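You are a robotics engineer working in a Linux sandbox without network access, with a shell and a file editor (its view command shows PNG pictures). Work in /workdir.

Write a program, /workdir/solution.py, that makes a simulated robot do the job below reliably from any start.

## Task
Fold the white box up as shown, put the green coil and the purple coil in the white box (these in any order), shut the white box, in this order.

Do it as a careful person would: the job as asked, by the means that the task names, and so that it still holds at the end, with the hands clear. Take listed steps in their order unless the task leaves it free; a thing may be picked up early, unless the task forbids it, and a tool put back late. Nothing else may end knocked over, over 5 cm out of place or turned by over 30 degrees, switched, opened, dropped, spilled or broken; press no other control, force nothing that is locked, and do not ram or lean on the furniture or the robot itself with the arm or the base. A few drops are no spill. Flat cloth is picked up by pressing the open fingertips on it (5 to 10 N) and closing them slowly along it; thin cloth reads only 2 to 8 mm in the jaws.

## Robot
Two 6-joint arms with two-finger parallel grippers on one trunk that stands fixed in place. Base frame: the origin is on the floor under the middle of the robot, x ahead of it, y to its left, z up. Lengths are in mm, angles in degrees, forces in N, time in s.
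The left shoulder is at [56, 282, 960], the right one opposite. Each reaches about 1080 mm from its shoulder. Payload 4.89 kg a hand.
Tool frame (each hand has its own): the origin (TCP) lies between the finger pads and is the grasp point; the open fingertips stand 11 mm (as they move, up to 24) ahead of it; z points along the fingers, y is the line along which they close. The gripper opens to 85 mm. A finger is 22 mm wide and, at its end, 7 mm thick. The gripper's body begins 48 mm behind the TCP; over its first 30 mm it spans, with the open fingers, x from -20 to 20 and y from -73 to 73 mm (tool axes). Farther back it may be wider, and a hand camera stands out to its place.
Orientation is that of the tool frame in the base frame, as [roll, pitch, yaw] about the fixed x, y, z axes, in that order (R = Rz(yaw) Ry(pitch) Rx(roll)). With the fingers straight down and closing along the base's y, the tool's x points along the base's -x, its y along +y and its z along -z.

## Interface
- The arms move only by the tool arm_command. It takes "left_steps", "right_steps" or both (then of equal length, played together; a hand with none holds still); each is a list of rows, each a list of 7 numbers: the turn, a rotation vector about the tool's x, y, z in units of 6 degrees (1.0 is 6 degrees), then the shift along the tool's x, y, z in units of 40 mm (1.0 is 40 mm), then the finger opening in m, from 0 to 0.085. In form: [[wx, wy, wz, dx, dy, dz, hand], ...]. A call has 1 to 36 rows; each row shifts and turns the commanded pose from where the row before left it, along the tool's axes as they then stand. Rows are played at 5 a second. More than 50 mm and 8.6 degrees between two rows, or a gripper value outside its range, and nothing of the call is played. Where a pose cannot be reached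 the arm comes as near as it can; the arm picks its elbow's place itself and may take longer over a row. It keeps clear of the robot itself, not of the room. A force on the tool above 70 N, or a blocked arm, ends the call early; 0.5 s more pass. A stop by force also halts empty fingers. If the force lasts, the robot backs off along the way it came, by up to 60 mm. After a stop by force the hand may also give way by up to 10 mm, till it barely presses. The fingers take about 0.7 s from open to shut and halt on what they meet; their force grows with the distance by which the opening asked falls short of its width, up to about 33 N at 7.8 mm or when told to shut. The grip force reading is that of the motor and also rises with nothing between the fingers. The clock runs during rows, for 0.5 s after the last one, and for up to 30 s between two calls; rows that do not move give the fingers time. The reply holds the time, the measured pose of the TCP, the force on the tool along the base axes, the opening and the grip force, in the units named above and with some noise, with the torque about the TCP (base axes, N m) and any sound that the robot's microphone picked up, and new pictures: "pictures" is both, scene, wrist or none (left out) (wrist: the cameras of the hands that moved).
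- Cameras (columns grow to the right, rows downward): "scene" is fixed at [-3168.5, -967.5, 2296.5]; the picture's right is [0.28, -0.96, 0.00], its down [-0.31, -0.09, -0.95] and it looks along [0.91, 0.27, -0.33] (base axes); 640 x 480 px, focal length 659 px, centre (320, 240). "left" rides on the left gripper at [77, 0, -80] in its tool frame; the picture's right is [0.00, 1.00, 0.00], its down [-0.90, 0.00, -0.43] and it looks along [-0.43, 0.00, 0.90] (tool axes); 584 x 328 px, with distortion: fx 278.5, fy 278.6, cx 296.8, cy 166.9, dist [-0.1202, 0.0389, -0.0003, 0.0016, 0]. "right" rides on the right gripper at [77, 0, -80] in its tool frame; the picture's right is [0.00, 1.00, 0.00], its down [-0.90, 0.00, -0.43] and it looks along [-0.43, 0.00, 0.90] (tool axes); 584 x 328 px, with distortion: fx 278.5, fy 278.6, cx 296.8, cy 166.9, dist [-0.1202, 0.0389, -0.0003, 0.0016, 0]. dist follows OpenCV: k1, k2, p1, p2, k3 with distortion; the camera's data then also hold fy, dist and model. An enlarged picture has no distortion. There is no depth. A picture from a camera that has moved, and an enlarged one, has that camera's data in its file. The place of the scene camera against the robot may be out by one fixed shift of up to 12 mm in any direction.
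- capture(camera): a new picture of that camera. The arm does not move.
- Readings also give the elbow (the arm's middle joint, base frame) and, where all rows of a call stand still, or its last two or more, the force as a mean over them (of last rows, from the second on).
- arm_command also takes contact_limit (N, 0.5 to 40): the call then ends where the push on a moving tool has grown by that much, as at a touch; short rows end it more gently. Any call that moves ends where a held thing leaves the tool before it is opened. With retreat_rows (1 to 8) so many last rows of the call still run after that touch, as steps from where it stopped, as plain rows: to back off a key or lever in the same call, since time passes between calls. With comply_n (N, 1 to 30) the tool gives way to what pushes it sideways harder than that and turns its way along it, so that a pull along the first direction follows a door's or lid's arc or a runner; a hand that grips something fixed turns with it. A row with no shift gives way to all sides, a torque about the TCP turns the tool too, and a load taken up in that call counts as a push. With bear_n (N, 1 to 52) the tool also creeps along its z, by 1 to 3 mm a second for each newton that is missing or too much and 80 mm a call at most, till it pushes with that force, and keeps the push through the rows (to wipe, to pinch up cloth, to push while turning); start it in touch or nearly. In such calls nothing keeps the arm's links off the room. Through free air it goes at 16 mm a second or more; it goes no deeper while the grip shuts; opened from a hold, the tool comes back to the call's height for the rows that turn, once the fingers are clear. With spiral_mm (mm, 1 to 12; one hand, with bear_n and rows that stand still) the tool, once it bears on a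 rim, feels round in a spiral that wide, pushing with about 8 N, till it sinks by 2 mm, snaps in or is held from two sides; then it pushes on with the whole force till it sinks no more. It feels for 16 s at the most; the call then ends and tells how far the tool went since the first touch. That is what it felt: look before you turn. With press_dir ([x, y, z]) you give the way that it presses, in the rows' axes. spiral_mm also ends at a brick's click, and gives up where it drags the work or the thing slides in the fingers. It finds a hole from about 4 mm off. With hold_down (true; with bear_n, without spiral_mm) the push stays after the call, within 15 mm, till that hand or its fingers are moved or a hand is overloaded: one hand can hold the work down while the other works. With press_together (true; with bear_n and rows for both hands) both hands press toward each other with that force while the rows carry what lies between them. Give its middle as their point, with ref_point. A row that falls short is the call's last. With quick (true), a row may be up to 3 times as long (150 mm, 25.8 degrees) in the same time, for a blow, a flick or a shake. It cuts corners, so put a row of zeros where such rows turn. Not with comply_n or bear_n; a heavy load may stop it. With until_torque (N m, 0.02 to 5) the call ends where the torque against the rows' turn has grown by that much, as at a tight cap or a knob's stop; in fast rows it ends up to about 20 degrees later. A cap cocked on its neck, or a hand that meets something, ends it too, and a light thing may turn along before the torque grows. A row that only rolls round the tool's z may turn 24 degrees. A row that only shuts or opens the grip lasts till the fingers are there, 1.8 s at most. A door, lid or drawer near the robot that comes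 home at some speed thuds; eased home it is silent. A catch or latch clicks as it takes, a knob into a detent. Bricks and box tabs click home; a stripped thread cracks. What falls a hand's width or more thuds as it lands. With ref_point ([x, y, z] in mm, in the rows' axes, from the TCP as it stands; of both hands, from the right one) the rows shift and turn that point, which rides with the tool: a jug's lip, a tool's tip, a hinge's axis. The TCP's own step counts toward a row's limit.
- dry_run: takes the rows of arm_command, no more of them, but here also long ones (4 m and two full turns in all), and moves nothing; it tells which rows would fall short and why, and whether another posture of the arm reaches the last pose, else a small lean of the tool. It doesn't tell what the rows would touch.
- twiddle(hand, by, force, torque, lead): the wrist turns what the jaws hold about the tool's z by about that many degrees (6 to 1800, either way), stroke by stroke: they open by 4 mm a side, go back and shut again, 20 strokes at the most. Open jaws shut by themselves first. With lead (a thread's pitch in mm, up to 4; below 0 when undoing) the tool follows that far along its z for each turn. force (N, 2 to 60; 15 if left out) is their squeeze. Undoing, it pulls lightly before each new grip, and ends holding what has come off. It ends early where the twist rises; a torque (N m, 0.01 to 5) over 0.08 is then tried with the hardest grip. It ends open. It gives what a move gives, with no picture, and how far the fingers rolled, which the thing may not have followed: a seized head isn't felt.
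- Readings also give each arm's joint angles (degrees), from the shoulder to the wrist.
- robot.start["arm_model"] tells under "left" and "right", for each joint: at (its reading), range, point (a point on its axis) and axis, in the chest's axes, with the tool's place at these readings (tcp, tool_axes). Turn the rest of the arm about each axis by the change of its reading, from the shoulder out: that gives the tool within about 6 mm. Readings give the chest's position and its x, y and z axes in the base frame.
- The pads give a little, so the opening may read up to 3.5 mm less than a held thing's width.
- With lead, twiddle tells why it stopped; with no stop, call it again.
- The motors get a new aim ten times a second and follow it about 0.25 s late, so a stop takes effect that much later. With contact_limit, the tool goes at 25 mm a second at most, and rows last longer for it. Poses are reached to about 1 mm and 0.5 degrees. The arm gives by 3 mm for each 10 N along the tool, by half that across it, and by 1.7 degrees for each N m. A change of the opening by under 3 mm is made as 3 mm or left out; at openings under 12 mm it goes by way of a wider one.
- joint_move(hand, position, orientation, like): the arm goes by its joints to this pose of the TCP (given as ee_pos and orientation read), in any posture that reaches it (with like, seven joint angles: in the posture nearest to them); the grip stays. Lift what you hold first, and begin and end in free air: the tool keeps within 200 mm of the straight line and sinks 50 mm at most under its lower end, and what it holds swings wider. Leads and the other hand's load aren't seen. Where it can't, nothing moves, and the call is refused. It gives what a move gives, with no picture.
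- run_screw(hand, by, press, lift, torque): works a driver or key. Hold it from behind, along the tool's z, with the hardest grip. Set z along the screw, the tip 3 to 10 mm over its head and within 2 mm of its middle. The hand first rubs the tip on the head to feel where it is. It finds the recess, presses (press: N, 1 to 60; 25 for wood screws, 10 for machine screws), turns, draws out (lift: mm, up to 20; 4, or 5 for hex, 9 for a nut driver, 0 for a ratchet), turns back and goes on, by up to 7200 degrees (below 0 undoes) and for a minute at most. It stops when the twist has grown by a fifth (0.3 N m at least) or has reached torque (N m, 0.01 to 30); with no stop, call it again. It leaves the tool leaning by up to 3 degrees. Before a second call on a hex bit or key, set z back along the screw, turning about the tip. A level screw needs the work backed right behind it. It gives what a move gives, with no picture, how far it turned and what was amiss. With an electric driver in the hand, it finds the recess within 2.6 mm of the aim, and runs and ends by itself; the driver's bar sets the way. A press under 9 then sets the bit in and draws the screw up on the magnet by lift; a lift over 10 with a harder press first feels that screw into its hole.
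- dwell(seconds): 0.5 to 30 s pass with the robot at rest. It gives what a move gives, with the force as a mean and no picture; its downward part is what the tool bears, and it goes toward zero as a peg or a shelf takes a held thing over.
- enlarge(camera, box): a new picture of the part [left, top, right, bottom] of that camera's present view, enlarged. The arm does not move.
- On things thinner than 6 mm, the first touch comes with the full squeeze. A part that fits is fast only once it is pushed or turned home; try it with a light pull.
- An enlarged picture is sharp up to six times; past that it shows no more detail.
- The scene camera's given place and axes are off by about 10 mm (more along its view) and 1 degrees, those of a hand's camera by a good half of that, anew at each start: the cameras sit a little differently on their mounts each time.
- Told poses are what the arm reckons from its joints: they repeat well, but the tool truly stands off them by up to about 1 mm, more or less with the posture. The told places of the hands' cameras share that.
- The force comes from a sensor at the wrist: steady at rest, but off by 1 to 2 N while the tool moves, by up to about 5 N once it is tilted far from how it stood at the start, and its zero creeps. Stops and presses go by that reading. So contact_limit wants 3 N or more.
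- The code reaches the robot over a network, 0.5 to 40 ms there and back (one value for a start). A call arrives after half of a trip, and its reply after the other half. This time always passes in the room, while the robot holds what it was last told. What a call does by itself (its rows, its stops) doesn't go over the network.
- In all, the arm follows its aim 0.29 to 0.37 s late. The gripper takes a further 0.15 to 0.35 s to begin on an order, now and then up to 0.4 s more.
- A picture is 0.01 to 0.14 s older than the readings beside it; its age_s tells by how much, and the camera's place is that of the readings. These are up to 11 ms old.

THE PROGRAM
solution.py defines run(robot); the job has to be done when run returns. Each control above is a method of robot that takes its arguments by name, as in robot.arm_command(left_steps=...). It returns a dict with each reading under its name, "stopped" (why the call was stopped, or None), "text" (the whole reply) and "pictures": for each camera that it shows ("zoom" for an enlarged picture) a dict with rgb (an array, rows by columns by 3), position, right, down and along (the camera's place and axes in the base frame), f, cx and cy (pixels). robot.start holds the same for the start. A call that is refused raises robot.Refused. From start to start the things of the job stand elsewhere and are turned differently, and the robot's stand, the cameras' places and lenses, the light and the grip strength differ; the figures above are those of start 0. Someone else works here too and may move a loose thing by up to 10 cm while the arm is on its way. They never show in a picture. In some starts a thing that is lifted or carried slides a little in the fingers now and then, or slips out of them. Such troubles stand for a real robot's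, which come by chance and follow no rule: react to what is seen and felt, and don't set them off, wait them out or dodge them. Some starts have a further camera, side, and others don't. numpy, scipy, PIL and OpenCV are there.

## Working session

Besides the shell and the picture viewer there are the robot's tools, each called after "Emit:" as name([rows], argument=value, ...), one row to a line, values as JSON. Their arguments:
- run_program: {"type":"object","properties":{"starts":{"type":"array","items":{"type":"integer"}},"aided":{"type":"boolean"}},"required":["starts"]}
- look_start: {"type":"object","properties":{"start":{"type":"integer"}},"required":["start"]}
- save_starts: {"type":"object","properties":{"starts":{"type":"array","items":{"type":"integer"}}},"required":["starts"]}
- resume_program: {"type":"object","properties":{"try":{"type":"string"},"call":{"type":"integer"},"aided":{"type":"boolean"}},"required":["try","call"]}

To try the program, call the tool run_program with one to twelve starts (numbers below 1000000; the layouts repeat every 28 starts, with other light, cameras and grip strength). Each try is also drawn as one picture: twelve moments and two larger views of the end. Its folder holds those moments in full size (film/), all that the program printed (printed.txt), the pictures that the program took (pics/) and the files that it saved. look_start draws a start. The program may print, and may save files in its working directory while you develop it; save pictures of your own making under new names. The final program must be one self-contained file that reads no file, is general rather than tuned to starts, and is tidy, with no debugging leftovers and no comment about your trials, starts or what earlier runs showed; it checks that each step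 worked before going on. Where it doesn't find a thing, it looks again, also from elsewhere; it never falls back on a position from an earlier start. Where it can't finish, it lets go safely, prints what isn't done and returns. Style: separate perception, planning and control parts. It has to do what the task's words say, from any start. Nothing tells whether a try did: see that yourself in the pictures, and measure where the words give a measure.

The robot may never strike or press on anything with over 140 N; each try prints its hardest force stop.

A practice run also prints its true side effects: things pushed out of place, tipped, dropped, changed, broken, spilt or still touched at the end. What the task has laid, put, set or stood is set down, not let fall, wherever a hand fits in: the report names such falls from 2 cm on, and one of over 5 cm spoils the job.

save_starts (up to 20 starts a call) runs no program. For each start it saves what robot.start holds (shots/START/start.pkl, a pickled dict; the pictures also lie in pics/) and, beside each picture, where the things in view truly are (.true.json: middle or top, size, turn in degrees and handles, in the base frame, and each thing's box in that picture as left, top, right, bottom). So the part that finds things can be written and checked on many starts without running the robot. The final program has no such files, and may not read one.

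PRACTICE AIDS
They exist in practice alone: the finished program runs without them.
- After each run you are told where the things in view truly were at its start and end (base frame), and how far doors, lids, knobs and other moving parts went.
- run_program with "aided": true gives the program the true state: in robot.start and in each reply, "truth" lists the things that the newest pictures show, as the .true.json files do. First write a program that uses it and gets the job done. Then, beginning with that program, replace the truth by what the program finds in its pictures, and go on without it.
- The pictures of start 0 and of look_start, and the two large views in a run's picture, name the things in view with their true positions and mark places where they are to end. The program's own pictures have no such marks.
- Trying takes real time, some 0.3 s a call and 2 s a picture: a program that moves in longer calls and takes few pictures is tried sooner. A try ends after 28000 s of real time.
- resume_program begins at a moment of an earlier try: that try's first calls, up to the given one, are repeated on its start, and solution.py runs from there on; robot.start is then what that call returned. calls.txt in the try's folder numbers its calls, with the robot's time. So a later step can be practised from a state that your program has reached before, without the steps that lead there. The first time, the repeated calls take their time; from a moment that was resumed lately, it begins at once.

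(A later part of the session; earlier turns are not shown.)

```bash
cd /workdir && cat src/c_perception.py src/d_skills.py
```

```text
# -------------------------------------------------------------- perception

CELL = 4  # mm per pixel of a map of the table
MAP_X, MAP_Y = np.meshgrid(np.arange(400., 1200, CELL), np.arange(-500., 800, CELL), indexing="ij")
COIL_HUES = {"green": (105, 175), "purple": (245, 300)}
COIL_WIDTH, COIL_HEIGHT = 55, 25
Sighting = namedtuple("Sighting", "box folds support mounts")


def sample(image, pixels):
    """The image at any array of pixel positions."""
    flat = pixels.reshape(len(pixels), -1, 2).astype(np.float32)
    return cv2.remap(image, flat, None, cv2.INTER_LINEAR, borderMode=cv2.BORDER_REPLICATE).reshape(pixels.shape[:-1])


class View:
    """A picture of a hand's camera. mount is how that camera sits off its told place."""

    def __init__(self, hand, picture, poses, mount):
        self.hand, self.picture, self.mount = hand, picture, mount
        self.spheres = [np.concatenate(part) for part in zip(*map(hand_spheres, poses))]
        self.rgb = picture["rgb"].astype(np.float32)
        red, least = self.rgb[..., 0], self.rgb.min(axis=2)
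        wood = (red > 50) & (self.rgb[..., 2] < 0.65 * red)
        tint = np.median(least[wood] / red[wood]) if wood.any() else 0.5
        self.card = cv2.GaussianBlur(least ** 2 - (tint * red) ** 2, (0, 0), 0.6)  # zero on wood, whether lit or shaded
        self.card /= np.percentile(self.card, 98)

    def place(self):
        told = np.column_stack([self.picture[axis] for axis in ("right", "down", "along")])
        return (self.picture["position"] + told @ self.mount[:3],
                told @ Rotation.from_rotvec(self.mount[3:], degrees=True).as_matrix())

    def lens(self):
        c = self.picture
        return (np.array([[c["f"], 0, c["cx"]], [0, c.get("fy", c["f"]), c["cy"]], [0, 0, 1]]),
                vec(*c.get("dist", [0] * 5)))

    def project(self, points):
        (position, axes), (K, (k1, k2, p1, p2, k3)) = self.place(), self.lens()
        local = (points - position) @ axes
        x, y = np.moveaxis(np.clip(local[..., :2] / np.maximum(local[..., 2:], 1), -3, 3), -1, 0)
        r = x * x + y * y
        scale = 1 + r * (k1 + r * (k2 + r * k3))
        return np.stack([K[0, 0] * (x * scale + 2 * p1 * x * y + p2 * (r + 2 * x * x)) + K[0, 2],
                         K[1, 1] * (y * scale + 2 * p2 * x * y + p1 * (r + 2 * y * y)) + K[1, 2]], axis=-1)

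    def cast(self, points, height):
        """Where the lines of sight through these points meet a level."""
        eye = self.place()[0]
        return eye + (points - eye) * (eye[2] - height) / (eye[2] - points[..., 2:])

    def unproject(self, pixel, height):
        eye, axes = self.place()
        ray = cv2.undistortPoints(vec(*pixel).reshape(1, 1, 2), *self.lens()).ravel()
        return self.cast(eye + axes @ vec(*ray, 1), height)

    def sees(self, points, margin=4):
        """Which points are in the picture and behind neither hand."""
        eye, pixels = self.place()[0], self.project(points)
        seen = np.all((pixels > margin) & (pixels < vec(*self.card.shape[::-1]) - 1 - margin), axis=-1)
        length = np.linalg.norm(points - eye, axis=-1)
        rays = (points - eye) / length[..., None]
        for centre, radius in zip(self.spheres[0] - eye, self.spheres[1]):
            seen &= np.linalg.norm(rays * np.clip(rays @ centre, 0, length)[..., None] - centre, axis=-1) > radius
        return seen

    def slopes(self, image, height, blur):
        """How the image changes along x and y on the map of a level; zero where that is not seen."""
        points = np.stack([MAP_X, MAP_Y, np.full_like(MAP_X, height)], axis=-1)
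        seen = cv2.erode(self.sees(points).astype(np.uint8), np.ones((3, 3)))
        slopes = np.clip(np.gradient(cv2.GaussianBlur(sample(image, self.project(points)), (0, 0), 0.7)), -0.2, 0.2)
        return [cv2.GaussianBlur(slope * seen, (0, 0), blur) for slope in slopes]


def search_box(view, folds, near, yaws, heights):
    """The rough place of the box: where the picture turns to card all round its outline."""
    best, size = (-np.inf, None), 95
    for height in heights:
        along_x, along_y = view.slopes(view.card, height, 1.5)
        inflow = -(np.gradient(along_x, axis=0) + np.gradient(along_y, axis=1))
        inflow = np.pad(inflow, size).astype(np.float32)
        for yaw in yaws:
            box, shape = BoxFrame(*near[:2], height, yaw), np.zeros((2 * size + 1,) * 2, np.float32)
            for corners in panel_corners(box, folds):
                cells = (view.cast(corners, height) - box.origin)[:, 1::-1] / CELL + size
                cv2.fillPoly(shape, [np.round(cells).astype(np.int32)], 1)
            _, score, _, (column, row) = cv2.minMaxLoc(cv2.matchTemplate(inflow, shape, cv2.TM_CCORR))
            if score > best[0]:
                best = score, BoxFrame(MAP_X[row, column], MAP_Y[row, column], height, yaw)
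    return best[1]


class Outline:
    """Points on the box's silhouette in a view, and the picture's edges next to them."""

    def __init__(self, view, box, folds, reach):
        self.view, self.points, normals = view, {}, []
        places, covered = panel_places(box, folds), np.zeros(view.card.shape, np.uint8)
        for name, panel in PANELS.items():
            R, p = places[name]
            facing = np.sign((view.place()[0] - p) @ R[:, 2])
            corners = panel.corners + 1.5 * facing * Z
            rim = np.concatenate([np.linspace(a, b, 2 * count + 1)[1::2]
                                  for a, b in zip(corners, np.roll(corners, -1, axis=0))
                                  if (count := int(np.linalg.norm(b - a) / 5))])
            pixels = view.project(rim @ R.T + p)
            cv2.fillPoly(covered, [np.round(pixels * 8).astype(np.int32)], 1, shift=3)
            self.points[name] = rim, pixels
        self.names, self.flat, self.normals, self.edges, self.found = self.match(places, covered, reach)

    def match(self, places, covered, reach):
        parts = []
        for name, (rim, pixels) in self.points.items():
            before, after = pixels - np.roll(pixels, 1, axis=0), np.roll(pixels, -1, axis=0) - pixels
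            before, after = (d / (np.linalg.norm(d, axis=1)[:, None] + 1e-9) for d in (before, after))
            normals = (before + after)[:, ::-1] * (0.5, -0.5)
            ahead, behind = (sample(covered, pixels + 3 * side * normals) for side in (1, -1))
            normals[ahead > behind] *= -1
            keep = (ahead != behind) & (np.sum(before * after, axis=1) > 0.98)
            keep &= self.view.sees(rim @ places[name][0].T + places[name][1])
            parts.append((np.full(keep.sum(), name), rim[keep], pixels[keep], normals[keep]))
        names, flat, pixels, normals = map(np.concatenate, zip(*parts))
        if not len(names):
            return names, flat, normals, pixels, np.zeros(0, bool)
        offsets = np.arange(-reach - 1, reach + 1.1, 0.25)
        profile = sample(self.view.card, pixels[:, None] + offsets[:, None] * normals[:, None])
        drop, offsets = profile[:, :-8] - profile[:, 8:], offsets[4:-4]
        peak = np.argmax(drop * (1 - 0.3 * (offsets / reach) ** 2), axis=1)
        strength = drop[np.arange(len(peak)), peak]
        weights = np.maximum(drop - 0.6 * strength[:, None], 0) * (abs(offsets - offsets[peak, None]) < 1.6) + 1e-9
        edges = pixels + normals * (weights @ offsets / weights.sum(axis=1))[:, None]
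        return names, flat, normals, edges, (strength > 0.12) & (abs(offsets[peak]) < reach)

    def misses(self, places):
        """How far the picture's edges lie off the silhouette, in pixels."""
        points = np.empty_like(self.flat)
        for name in PANELS:
            mine = self.names == name
            points[mine] = self.flat[mine] @ places[name][0].T + places[name][1]
        return np.sum((self.edges - self.view.project(points)) * self.normals, axis=1)


def fit_box(views, box, folds, loose=(), calibrate=False):
    """Fits the box's place and the loose folds to the views; if asked, the table's height and the mounts too."""
    mounts = {view.hand: view.mount for view in views}
    start = vec(*box.origin, box.yaw, *[folds[name] for name in loose], *np.concatenate(list(mounts.values())))
    spread = vec(50, 50, 30 * calibrate, 20, *[15] * len(loose), *np.repeat([5, 0.5], 3).tolist() * len(mounts))
    spread[4 + len(loose):] *= calibrate
    free = spread > 0

    def unpack(steps):
        values = start.copy()
        values[free] += steps * spread[free]
        mounts.update(zip(mounts, values[4 + len(loose):].reshape(-1, 6)))
        for view in views:
            view.mount = mounts[view.hand]
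        return BoxFrame(*values[:4]), {**folds, **dict(zip(loose, values[4:]))}

    def residuals(steps):
        places = panel_places(*unpack(steps))
        misses = np.concatenate([outline.misses(places)[outline.found] for outline in outlines])
        return np.concatenate([misses / (1 + (misses / tolerance) ** 2) ** 0.35, steps])

    steps = np.zeros(free.sum())
    for reach in (12, 8, 5, 3, 3):
        outlines, tolerance = [Outline(view, *unpack(steps), reach) for view in views], reach / 5
        steps = least_squares(residuals, steps, method="lm", diff_step=1e-4, max_nfev=8 * (len(steps) + 1)).x
    box, folds = unpack(steps)
    places = panel_places(box, folds)
    hits = np.concatenate([outline.found & (abs(outline.misses(places)) < 1.5) for outline in outlines])
    names = np.concatenate([outline.names for outline in outlines])
    support = {name: hits[names == name].mean() for name in PANELS if np.sum(names == name) > 4}
    support["box"] = hits.sum() / max(len(hits), 60)
    return Sighting(box, folds, support, mounts)


def find_table_edge(views, height):
    """The table's near edge, as x at y = 0 and slope: the longest step from dark floor to wood."""
    rise = sum(view.slopes(np.log(view.rgb[..., 0] + 10), height, 0.5)[0] for view in views)
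    ys, xs, best = np.arange(-200., 600, 2 * CELL), np.arange(450., 800), (-np.inf, 0, 0)
    for slope in np.arange(-0.15, 0.15, 0.005):
        rows, columns = np.broadcast_arrays(xs[:, None] + slope * ys - MAP_X[0, 0], ys - MAP_Y[0, 0])
        scores = sample(rise, np.stack([columns, rows], axis=-1) / CELL).mean(axis=1)
        best = max(best, (scores.max(), xs[scores.argmax()], slope))
    return best[1:]


def find_coil(view, colour, floor):
    """The middle of a coil that lies on a level and the share of it that shows, or None."""
    hue, saturation, value = cv2.split(cv2.cvtColor(cv2.GaussianBlur(view.rgb, (0, 0), 0.8), cv2.COLOR_RGB2HSV))
    low, high = COIL_HUES[colour]
    mask = ((hue > low) & (hue < high) & (saturation > 0.3) & (value > 18)).astype(np.uint8)
    count, labels = cv2.connectedComponents(cv2.dilate(mask, np.ones((9, 9))))
    ring = COIL_WIDTH / 2 * np.array([(cos(a), sin(a), 0) for a in range(0, 360, 15)])
    coil = np.concatenate([ring + side * COIL_HEIGHT / 2 * Z for side in (1, -1)])
    best = None
    for label in range(1, count):
        pixels = np.argwhere((labels == label) & (mask > 0))[:, ::-1].astype(np.float32)
        blob = cv2.moments(cv2.convexHull(pixels))
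        if blob["m00"] < 60:
            continue
        centre = aim = vec(blob["m10"], blob["m01"]) / blob["m00"]
        for _ in range(3):
            middle = view.unproject(aim, floor + COIL_HEIGHT / 2)
            model = cv2.moments(cv2.convexHull(view.project(middle + coil).astype(np.float32)))
            aim = aim + centre - vec(model["m10"], model["m01"]) / max(model["m00"], 1)
        share = blob["m00"] / max(model["m00"], 1)
        if 0.3 < share < 1.4 and len(pixels) > 0.45 * blob["m00"] and (best is None or abs(share - 1) < abs(best[1] - 1)):
            best = middle, share
    return best

# ------------------------------------------------------------------ skills

CLEAR = 120  # TCP height over the table at which a hand passes over the open box


class Skills:
    """Single handgrips on the box, whose present place is self.box."""

    def __init__(self, arms):
        self.arms, self.box = arms, None

    def lift_clear(self, hand, height=CLEAR):
        self.arms.rise(hand, self.box.origin[2] + height)

    def come_down(self, hand, pose, height=CLEAR, **options):
        """Rises, crosses over at a safe height and comes straight down to a pose."""
        self.lift_clear(hand, height)
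        above = shifted(pose, max(0, self.box.origin[2] + height - pose.p[2]) * Z)
        self.arms.arrive(hand, above)
        self.arms.go(hand, pose, **options)

    def hold_down(self, hand, point, R, newtons=35):
        """Pins the card to the table with the shut fingers."""
        self.come_down(hand, tips_at(point + 14 * Z, R))
        self.arms.press(hand, newtons, keep=True)

    def fold(self, hand, hinge, outward, length, angle, R, on_table=True, force=14):
        """Folds a flat panel over: lifts its edge by friction, pushes it on and lets the crease set."""
        arms, lead = self.arms, abs((FINGER_HULL[0] @ R.T) @ outward)
        beside = lambda gap, w: tips_at(hinge + outward * (gap + lead) + w * Z, R)
        self.come_down(hand, beside(length + 8, 6))
        if on_table:
            arms.move(hand, beside(length + 8, -6), contact_limit=4, step=1.5)
        else:
            arms.go(hand, beside(length + 8, -3), settle=2)
        zero = arms.force(hand) @ outward
        if not arms.move(hand, shifted(arms.aim[hand], -20 * outward), contact_limit=4, step=2):
            raise Failure("no card edge where one should be")
        sag = 0.45 * (outward @ X) + 0.1  # a push along x also makes the arm give upward
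        for _ in range(4):
            missing = force - (arms.force(hand) @ outward - zero)
            if missing < 2:
                break
            arms.go(hand, shifted(arms.aim[hand], -missing / 2.6 * (outward + sag * Z)), step=2.5, settle=2)
        start, edge = arms.aim[hand], arms.pose(hand).p
        give = (edge - start.p) @ outward
        hinge = hinge + outward * ((edge + R[:, 2] * finger_reach(0) - hinge) @ outward - lead - length)
        radius, lever = length - give - 1, length - 10
        lift = [shifted(start, outward * (radius * cos(a) - radius - 1) + Z * radius * sin(a)) for a in range(4, 49, 4)]
        level = lift[-1].p[2] + R[2, 2] * finger_reach(0) - hinge[2]

        def pushing(a):
            if a <= 90:
                return beside(length * cos(a) + 1.5 * sin(a), max(level, length * sin(a) - 8.5))
            return beside(lever * cos(a) + 1.5 * sin(a), 1.5 + lever * sin(a) - 1.5 * cos(a))

        arms.go(hand, *lift, *map(pushing, np.linspace(62, angle, 14)))
        arms.wait(8)
        peek(arms, 'max')
        arms.go(hand, *map(pushing, np.linspace(angle, 75, 8)))
        self.lift_clear(hand)

    def clamp_front(self, hand):
        """Grips the finished front wall with the hand leaning toward the robot."""
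        box = self.box
        R = tool_axes(leaning(-box.U, 50), -box.U - Z)
        self.come_down(hand, tips_at(box.at(-28, -73.1, 33), R)._replace(grip=30), 90)
        self.arms.set_grip(hand, 0)

    def on_lid(self, wall, lid, along, inward, u=0):
        """A point on the lid when the back wall and the lid are folded by these angles."""
        box = self.box
        way = lambda a: box.way(0, cos(a), sin(a))
        return box.at(u, 76.5, 1.5) + 51.2 * way(wall) + along * way(wall + lid) + inward * way(wall + lid + 90)

    def raise_lid(self, hand):
        """Stands the back wall and the lid up by the far wing and lets the crease set."""
        arms, box = self.arms, self.box

        def holding(wall, grip=0, back=0):
            lengthwise, inward = box.way(0, cos(wall), sin(wall)), box.way(0, -sin(wall), cos(wall))
            wing = inward * cos(7) - box.U * sin(7)
            R = tool_axes(-wing * cos(50) - lengthwise * sin(50), lengthwise)
            return Pose(self.on_lid(wall, 0, 85, 0, 72) + 22 * wing - R[:, 2] * (12 + back), R, grip)

        self.come_down(hand, holding(0, 26, 50))
        arms.go(hand, holding(0, 26))
        arms.set_grip(hand, 0); peek(arms)
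        arms.go(hand, *map(holding, np.linspace(6, 90, 15))); peek(arms)
        arms.wait(6)
        arms.go(hand, *map(holding, np.linspace(84, 48, 7)))
        arms.set_grip(hand, 26)
        arms.go(hand, holding(48, 26, 70)); peek(arms)

    def behind_lid(self, point, lean, grip=0):
        """The hand leaning back, with the tip of its front finger's pad on a point."""
        box = self.box
        R = tool_axes(leaning(box.V, lean), -box.U)
        return tips_at(point + grip / 2 * box.way(0, cos(lean), -sin(lean)), R, grip)

    def pushing_lid(self, wall, lid, along, lean, grip=0):
        """The front finger against the outside of the lid, or against its free end while it leans far back."""
        slope = 180 - wall - lid - lean
        if slope > 90:
            R = self.behind_lid(self.box.origin, lean).R
            back = self.box.way(0, cos(lean), -sin(lean))
            return self.behind_lid(self.on_lid(wall, lid, 143, 0) + (143 - along) * R[:, 2] + 14.5 * back, lean)
        bulge = max(y * sin(slope) - z * cos(slope) for y, z in ((0, 0), (6.5, 0), (11, 4), (13, 8.5)))
        return self.behind_lid(self.on_lid(wall, lid, along, -1.5 - bulge), lean, grip)

    def straddling(self, lid, back=0):
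        """The open hand with one fingertip behind the back wall and the other on the lid."""
        slope, grip = 90 - lid, np.interp(lid, [52, 70, 90], [80, 74, 68])
        lean = slope + np.degrees(np.arcsin((1.5 - 2.5 * sin(slope) + 14 * cos(slope)) / grip))
        stop = self.box.at(0, 79 + back, 38.7)
        return self.behind_lid(stop - grip * self.box.way(0, cos(lean), -sin(lean)), lean, grip)

    def on_flap(self, lid, flap, lever=26):
        """The shut fingers, leaning forward, against the outside of the lid's flap."""
        box = self.box
        along, outward = (box.way(0, cos(90 + lid + a), sin(90 + lid + a)) for a in (flap, flap - 90))
        return touching(self.on_lid(90, lid, 143, 0) + lever * along + 1.5 * outward, -box.V,
                        tool_axes(leaning(-box.V, 55), -box.U))
```

```bash
cd /workdir; cat old/sk.py; cat old/e_shut.py; cat old/e.py
```

```text
HULL=np.array([(sx*x,sy*y,-z) for sx in(1,-1) for sy in(1,-1) for z in range(0,37,2) for x,y in((11,6.5),(8,np.interp(z,[0,4,8.5,30],[6.5,11,13,13.5])))])
def tiplen(g): return 11+57.15*(np.sqrt(1-(g/114.3-0.0924)**2)-0.759)
class Job:
    def __init__(s,robot):
        s.b=Bot(robot); s.robot=robot
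    def locate(s,tag=''):
        b=s.b; b.look(tag=tag); t=b.th['white box']
        s.c=A(t['centre'][0],t['centre'][1],740); s.B=rot(Z,t['yaw']); s.U,s.V=s.B[:,0],s.B[:,1]
    def P(s,u,v,w=0): return s.c+s.B@A(u,v,w)
    def D(s,u,v,w=0): return s.B@A(u,v,w)
    def mv(s,h,w,**k):
        st=s.b.go(**{h:w},**k)
        if st and 'held thing' in st: st=s.b.go(**{h:w[-1] if isinstance(w,list) else w},**k)
        return st
    def sync(s,h): s.b.cmd[h]=s.b.pose(h)
    def up(s,h,w=110):
        s.sync(h); p,R=s.b.cmd[h]; s.mv(h,(A(p[0],p[1],max(p[2],740+w)),R,None),tag='up'); s.sync(h)
    def park(s,h):
        s.up(h); sg=1 if h=='left' else -1
        s.mv(h,(A(s.c[0]-40,s.c[1]+sg*330,940),DOWN,None),tag='park')
    def hold(s,h,at,lean,deg,n=35,g=0):
        lean=unit(lean); z=-Z*np.cos(np.radians(deg))-lean*np.sin(np.radians(deg))
        y=np.cross(Z,lean); R=frame(z,y)
        if (R[:,0]@lean)<0: R=frame(z,-y)
        if abs(lean[0])<0.5: R=frame(z,lean); R=R if R[0,0]<0 else frame(z,-lean)
        s.up(h)
        T=A(0,0,tiplen(g))
        s.mv(h,[(at+90*Z-R@T,R,g),(at+16*Z-R@T,R,g)],tag='hover')
        s.mv(h,s.b.cmd[h]+(g,),tag='bear',bear_n=n,hold=8,hold_down=True,press_dir=[float(x) for x in R.T@-Z])
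    def toolfor(s,h,e,tilt):
        away=A(-1,0.9 if h=='left' else -0.9,0)
        z=-Z*np.cos(np.radians(tilt))-e*np.sin(np.radians(tilt))
        R=frame(z,e); sg=1
        if R[:,0]@away<0: R=frame(z,-e); sg=-1
        return R,sg
    def lift(s,h,H,e,L,table=True,N=15,top=52,g=34):
        b=s.b; R,sg=s.toolfor(h,e,5 if table else 20); T=A(0,sg*g/2,tiplen(g)); at=lambda p:(p-R@T,R,g)
        s.up(h)
        s.mv(h,[at(H+e*(L+8)+Z*90),at(H+e*(L+8)+Z*6)],tag='over')
        if table: s.mv(h,at(H+e*(L+8)-Z*6),tag='touch',contact_limit=4,step=1.5)
        else: s.mv(h,at(H+e*(L+8)-Z*4),tag='low')
        f0=b.force(h)@e
        d=10
        for i in range(8):
            s.mv(h,(b.cmd[h][0]-e*d,R,g),hold=2,step=2.5,tag='in')
            f=b.force(h)@e-f0
            if f>N-2: break
            d=(N-f)/3.0 if f>2.5 else 4
        p0=b.cmd[h][0]; squeeze=(b.pose(h)[0]-p0)@e
        Lr=L-squeeze-1
        s.mv(h,[(p0-e*(L-squeeze)+Lr*(e*np.cos(t)+Z*np.sin(t)),R,g) for t in np.radians(np.arange(4,top+1,4))],hold=2,tag='lift')
        s.mv(h,[(b.cmd[h][0]+e*14+Z*8,R,g)],tag='let go',step=4)
    def push(s,h,H,e,L,a0,a1,g=34,r=None,again=False,dwell=8):
        r=r or L-10
        R,sg=s.toolfor(h,e,0); T=A(0,sg*g/2,tiplen(g)); at=lambda p:(p-R@T,R,g)
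        def pt(a):
            t=np.radians(a)
            if a<=90: return H+e*(L*np.cos(t)+1.5*np.sin(t))+Z*max(3,1.5+L*np.sin(t)-(L-r))
            return H+e*(r*np.cos(t)+1.5*np.sin(t))+Z*(1.5+r*np.sin(t)-1.5*np.cos(t))
        if not again: s.mv(h,[at(H+e*(L+8)+Z*60),at(H+e*(L+8)+Z*4)],tag='behind')
        s.mv(h,[at(pt(a)) for a in np.linspace(a0,a1,int((a1-a0)/7))],hold=2,tag='push')
        if dwell: s.robot.dwell(seconds=dwell); s.b.look(tag='max')
        s.mv(h,[at(pt(a)) for a in np.linspace(a1,min(a1-70,85),8)]+[at(pt(55))],tag='ease')
    def ear(s,h,su,sv,a1,side=88):
        t=np.radians(side); ax=s.D(su*np.cos(t),0,np.sin(t)); n=s.D(-su*np.sin(t),0,np.cos(t))
        H=s.P(su*76.5,sv*73.2,1.5)
        e=s.V*sv
        def pt(a):
            t=np.radians(a); d=e*np.cos(t)+n*np.sin(t); m=e*np.sin(t)-n*np.cos(t)
            R=frame(-Z-m*np.interp(a,[60,120],[0,.14]),s.V); hull=HULL@R.T
            return (H+ax*13+d*42+m*(1.5+(-hull@m).max())-R[:,2]*24.5,R,0)
        s.up(h); p=pt(-45)
        s.mv(h,[(p[0]+70*Z,p[1],0),p],tag='by ear')
        s.mv(h,[pt(a) for a in np.linspace(-45,a1,22)],hold=2,tag='ear')
        s.mv(h,[pt(a) for a in np.linspace(a1,60,10)],tag='ease')
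        s.up(h)
    def chain(s,th,ps,r):
        d=lambda a: s.D(0,-np.cos(np.radians(a)),np.sin(np.radians(a)))
        return s.P(0,-76.5,1.5)+51.2*d(th)+6.8*d(th+ps/2)+r*d(th+ps)+1.5*d(th+ps-90), d(th+ps), d(th+ps-90)
    def raise_front(s,h):
        e=-s.V; g=34; lam=15
        R,sg=s.toolfor(h,e,lam); T=A(0,sg*g/2,tiplen(g)); at=lambda p:(p-R@T,R,g)
        def pt(th,ps):
            if th+ps<90-lam: p=s.chain(th,ps,50.4)[0]+R[:,2]*13; p[2]=max(p[2],744); return p
            return s.chain(th,ps,37.4)[0]
        s.mv(h,[at(s.P(0,-195,60)),at(s.P(0,-195,4))],tag='behind')
        s.mv(h,[at(pt(0,p)) for p in np.linspace(10,42,5)],hold=2,tag='raise'); s.b.look()
        for a,b_ in ((0,30),(30,60),(60,92)):
            s.mv(h,[at(pt(t,42)) for t in np.linspace(a,b_,7)],hold=2,tag='raise'); s.b.look()
        s.mv(h,[at(pt(92,p)) for p in np.linspace(42,60,5)],hold=2,tag='raise'); s.b.look()
        s.mv(h,[at(pt(t,p)) for t,p in np.linspace((92,60),(30,10),12)],tag='ease'); s.b.look()
        s.up(h,150)
    def roll(s,h,again=False):
        e=-s.V
        K=s.P(0,-78,30)
        def pose(th,ps,W=None):
            lam=min(35,(180-ps)/2); r=np.interp(ps,[90,150],[35,32])
            R,sg=s.toolfor(h,e,lam); inw=-sg*R[:,1]; z=R[:,2]
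            p,d,n=s.chain(th,ps,r)
            v=min((inw*y-z*k for y,k in((0,0),(6.5,0),(11,4),(13,8.5))),key=lambda q:q@n)
            tip=p-v
            W=W or max((tip-K)@s.V/(inw@s.V),0)
            return (tip-inw*W/2-z*tiplen(W),R,W)
        W0=pose(90,90)[2]; log('W0',W0)
        if again:
            p=pose(90,125); s.mv(h,[(p[0]+50*Z+20*e,p[1],p[2]),p],tag='behind')
        else:
            p=pose(22,5,W0)
            s.mv(h,[(p[0]+60*Z+30*e,p[1],W0),p],tag='behind')
            s.mv(h,[pose(t,p,W0) for t,p in np.linspace((22,5),(90,30),12)]+[pose(90,p,W0) for p in range(35,91,5)],hold=2,tag='roll90'); s.b.look()
        for a,b_ in ((90,110),(110,130),(130,150),(150,165),(165,176))[2*again:]:
            s.mv(h,[pose(90,p) for p in np.linspace(a,b_,6)[1:]],hold=2,tag='roll%d'%b_); s.b.look()
        p,R,W=pose(90,180)
        s.mv(h,(p,R,0),hold=5,tag='squeeze'); s.b.look()
        s.mv(h,(p,R,30),hold=5,tag='open'); s.b.look()
        s.up(h,150)
    def drag(s,h,goal,yaw=0,grip=(0,40)):
        b=s.b; g=85; R=s.B@DOWN; s.up(h)
        p=s.P(*grip,3+11)
        s.mv(h,[(p+80*Z,R,g),(p+6*Z,R,g)],tag='over')
        s.mv(h,(p+6*Z,R,g),bear_n=14,hold=4,tag='bear')
        B=rot(Z,yaw); q=A(*goal,0)+B@A(*grip,0); q[2]=b.cmd[h][0][2]
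        s.mv(h,(q,B@DOWN,g),bear_n=14,step=8,turn=2,tag='drag')
        s.up(h,60)
    def view(s,h,target,along,dist,xdir):
        along=unit(along); xd=unit(xdir-np.dot(xdir,along)*along)
        C=np.column_stack([xd,np.cross(along,xd),along]); a=unit([-.43,0,.9]); Ct=np.column_stack([unit([.9,0,.43]),Y,a])
        R=C@Ct.T; return (target-along*dist-R@A(77,0,-80),R,85)
    def zoom(s,h,P,half,name):
        c=s.robot.capture(camera=h)['pictures'][h]; d=P-A(*c['position']); x,y,z=d@A(*c['right']),d@A(*c['down']),d@A(*c['along'])
        r2=(x*x+y*y)/z/z; k=1-.12*r2+.039*r2*r2
        u,v=c['cx']+c['f']*x/z*k,c['cy']+c['f']*y/z*k; w=c['f']*half/z
        im=s.robot.enlarge(camera=h,box=[float(max(0,u-w)),float(max(0,v-w*.7)),float(min(583,u+w)),float(min(327,v+w*.7))])['pictures']['zoom']['rgb']
        cv2.imwrite(name+'.png',im[...,::-1])
    def fold(s,h,H,e,L,a1,table=True,N=13,g=34,dwell=8):
        b=s.b; R,sg=s.toolfor(h,e,5 if table else 12); T=A(0,sg*g/2,tiplen(g)); at=lambda p,R=R:(p-R@T,R,g)
        s.up(h)
        s.mv(h,[at(H+e*(L+8)+Z*90),at(H+e*(L+8)+Z*6)],tag='over')
        if table: s.mv(h,at(H+e*(L+8)-Z*6),tag='touch',contact_limit=4,step=1.5)
        else: s.mv(h,at(H+e*(L+8)-Z*4),tag='low')
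        f0=b.force(h)@e; d=9
        for i in range(8):
            s.mv(h,(b.cmd[h][0]-e*d,R,g),hold=2,step=2.5,tag='in')
            f=b.force(h)@e-f0
            if f>N-2: break
            d=(N-f)/3.0 if f>2.5 else 4
        p0=b.cmd[h][0]; squeeze=(b.pose(h)[0]-p0)@e
        Lr=L-squeeze-1; r=L-10; R0=s.toolfor(h,e,0)[0]
        W=[(p0-e*(L-squeeze)+Lr*(e*np.cos(t)+Z*np.sin(t)),R,g) for t in np.radians(np.arange(4,49,4))]
        z0=(W[-1][0]+R@T-H)[2]
        def pt(a):
            t=np.radians(a)
            if a<=90: return H+e*(L*np.cos(t)+1.5*np.sin(t))+Z*max(z0,1.5+L*np.sin(t)-(L-r))
            return H+e*(r*np.cos(t)+1.5*np.sin(t))+Z*(1.5+r*np.sin(t)-1.5*np.cos(t))
        s.mv(h,W+[at(pt(a),R0) for a in np.linspace(62,a1,14)],hold=2,tag='fold')
        if dwell: s.robot.dwell(seconds=dwell); s.b.look(tag='max')
        s.mv(h,[at(pt(a),R0) for a in np.linspace(a1,75,8)],tag='ease')
        s.up(h,90)
    def lidpt(s,bw,ld,r,n,u=0):
        d=lambda a: s.D(0,np.cos(np.radians(a)),np.sin(np.radians(a)))
        return s.P(u,76.5,1.5)+51.2*d(bw)+r*d(bw+ld)+n*d(bw+ld+90)
    def leanV(s,deg):
        t=np.radians(deg); z=-Z*np.cos(t)-s.V*np.sin(t); R=frame(z,s.U)
        return R if R[:,0]@(s.V*np.cos(t)-Z*np.sin(t))>0 else frame(z,-s.U)
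    def pinch_front(s,h,u=40,lean=0):
        t=np.radians(lean); R=frame(-Z*np.cos(t)+s.U*np.sin(t),s.V); at=lambda w,g:(s.P(u,-73.1,w)-R@A(0,0,24.5),R,g)
        s.up(h); s.mv(h,[at(110,30),at(18,30)],tag='over'); s.mv(h,at(18,0),hold=5,tag='pinch')
    def raise_lid(s,h):
        def pose(bw,g,back=0):
            R=s.leanV(55-bw); return (s.lidpt(bw,0,85,22,-69)-R[:,2]*(12+back),R,g)
        s.up(h); p=pose(0,24,50)
        s.mv(h,[(p[0]+50*Z,p[1],24),p,pose(0,24)],tag='over'); s.mv(h,pose(0,0),hold=5,tag='pinch'); s.b.look()
        for a in (0,30,60):
            s.mv(h,[pose(t,0) for t in np.linspace(a,a+30,6)[1:]],hold=2,tag='raise'); s.b.look()
        s.robot.dwell(seconds=6)
        s.mv(h,[pose(t,0) for t in np.linspace(90,55,6)[1:]],hold=2,tag='ease'); s.b.look()
        s.mv(h,pose(55,24),hold=4,tag='open'); s.mv(h,pose(55,24,60),tag='off'); s.b.look()
    def lidtool(s,bw,ld,r,u=0):
        R=s.leanV(np.clip(108-bw-ld,0,60)); n=s.lidpt(bw,ld,0,-1)-s.lidpt(bw,ld,0,0); hull=HULL@R.T; k=(hull@n).argmin()
        q=hull[k]-s.U*(hull[k]@s.U)
        return (s.lidpt(bw,ld,r,-1.5,u)-q-R[:,2]*24.5,R,0)
def run(robot):
    arms=Arms(robot); s=Skills(arms); B=s.box=peek(arms); h='left'
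    for x in HANDS: arms.aim[x]=arms.aim[x]._replace(grip=0)
    o='ls fw wt iw bw L llw rlw lf'
    pk=lambda:peek(arms,only=o)
    arms.go(h,s.pushing_lid(90,52,67,25),step=10); pk()
    arms.go(h,*[s.pushing_lid(90,52,67,25,g) for g in np.linspace(8,80,10)],settle=3); pk()
    arms.go(h,s.pushing_lid(90,52,68,38,80),s.straddling(52),s.straddling(54),settle=2); pk()
    arms.set_grip('right',30); a=arms.aim['right']; arms.go('right',shifted(a,-70*a.R[:,2]),shifted(a,-70*a.R[:,2]-100*B.V)); pk()
    R=tool_axes(leaning(-B.V,55),-B.U)
    at=lambda v,w=70:touching(B.at(0,v,w),-B.V,R)
    arms.arrive('right',at(-115,28)); arms.go('right',at(-78,28),step=6,settle=2); pk()
    arms.go(h,*map(s.straddling,(58,64,70)),settle=2); pk()
    arms.go('right',at(-100,28),at(-100,85),s.on_flap(70,55)); pk()
    arms.go('right',*[s.on_flap(70,f) for f in range(62,111,6)],settle=2); pk()
    arms.go('right',s.on_flap(73,113),settle=2); pk()
    for L in (76,83):
        arms.go(h,s.straddling(L),settle=2); pk()
    arms.go('right',at(-100),at(-160)); pk()
    for L in (86,90,93):
        arms.go(h,s.straddling(L),settle=2); pk()
    arms.wait(10); pk()
    for i in range(3):
        arms.go(h,shifted(arms.aim[h],5*Z),settle=2,step=3); pk()
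    arms.go(h,shifted(arms.aim[h],50*Z+10*B.V)); pk()
    arms.wait(30); pk()
def run(robot):
    j=Job(robot); j.locate(); s=j; b=j.b; h='left'
    s.fold(h,s.P(-72,228,0),-s.U,43,165,table=False); b.look()
    s.up('right',130); s.locate()
    s.pinch_front('right'); b.look()
    s.raise_lid(h)
    p=s.lidtool(40,0,60)
    s.mv(h,[(s.P(-69,330,230),s.leanV(20),0),(s.P(0,340,110),p[1],0),p],tag='behind'); b.look()
    for a,c in(((40,0),(65,5)),((65,5),(90,20))):
        s.mv(h,[s.lidtool(*x,60) for x in np.linspace(a,c,6)[1:]],hold=2,tag='lid'); b.look()
```

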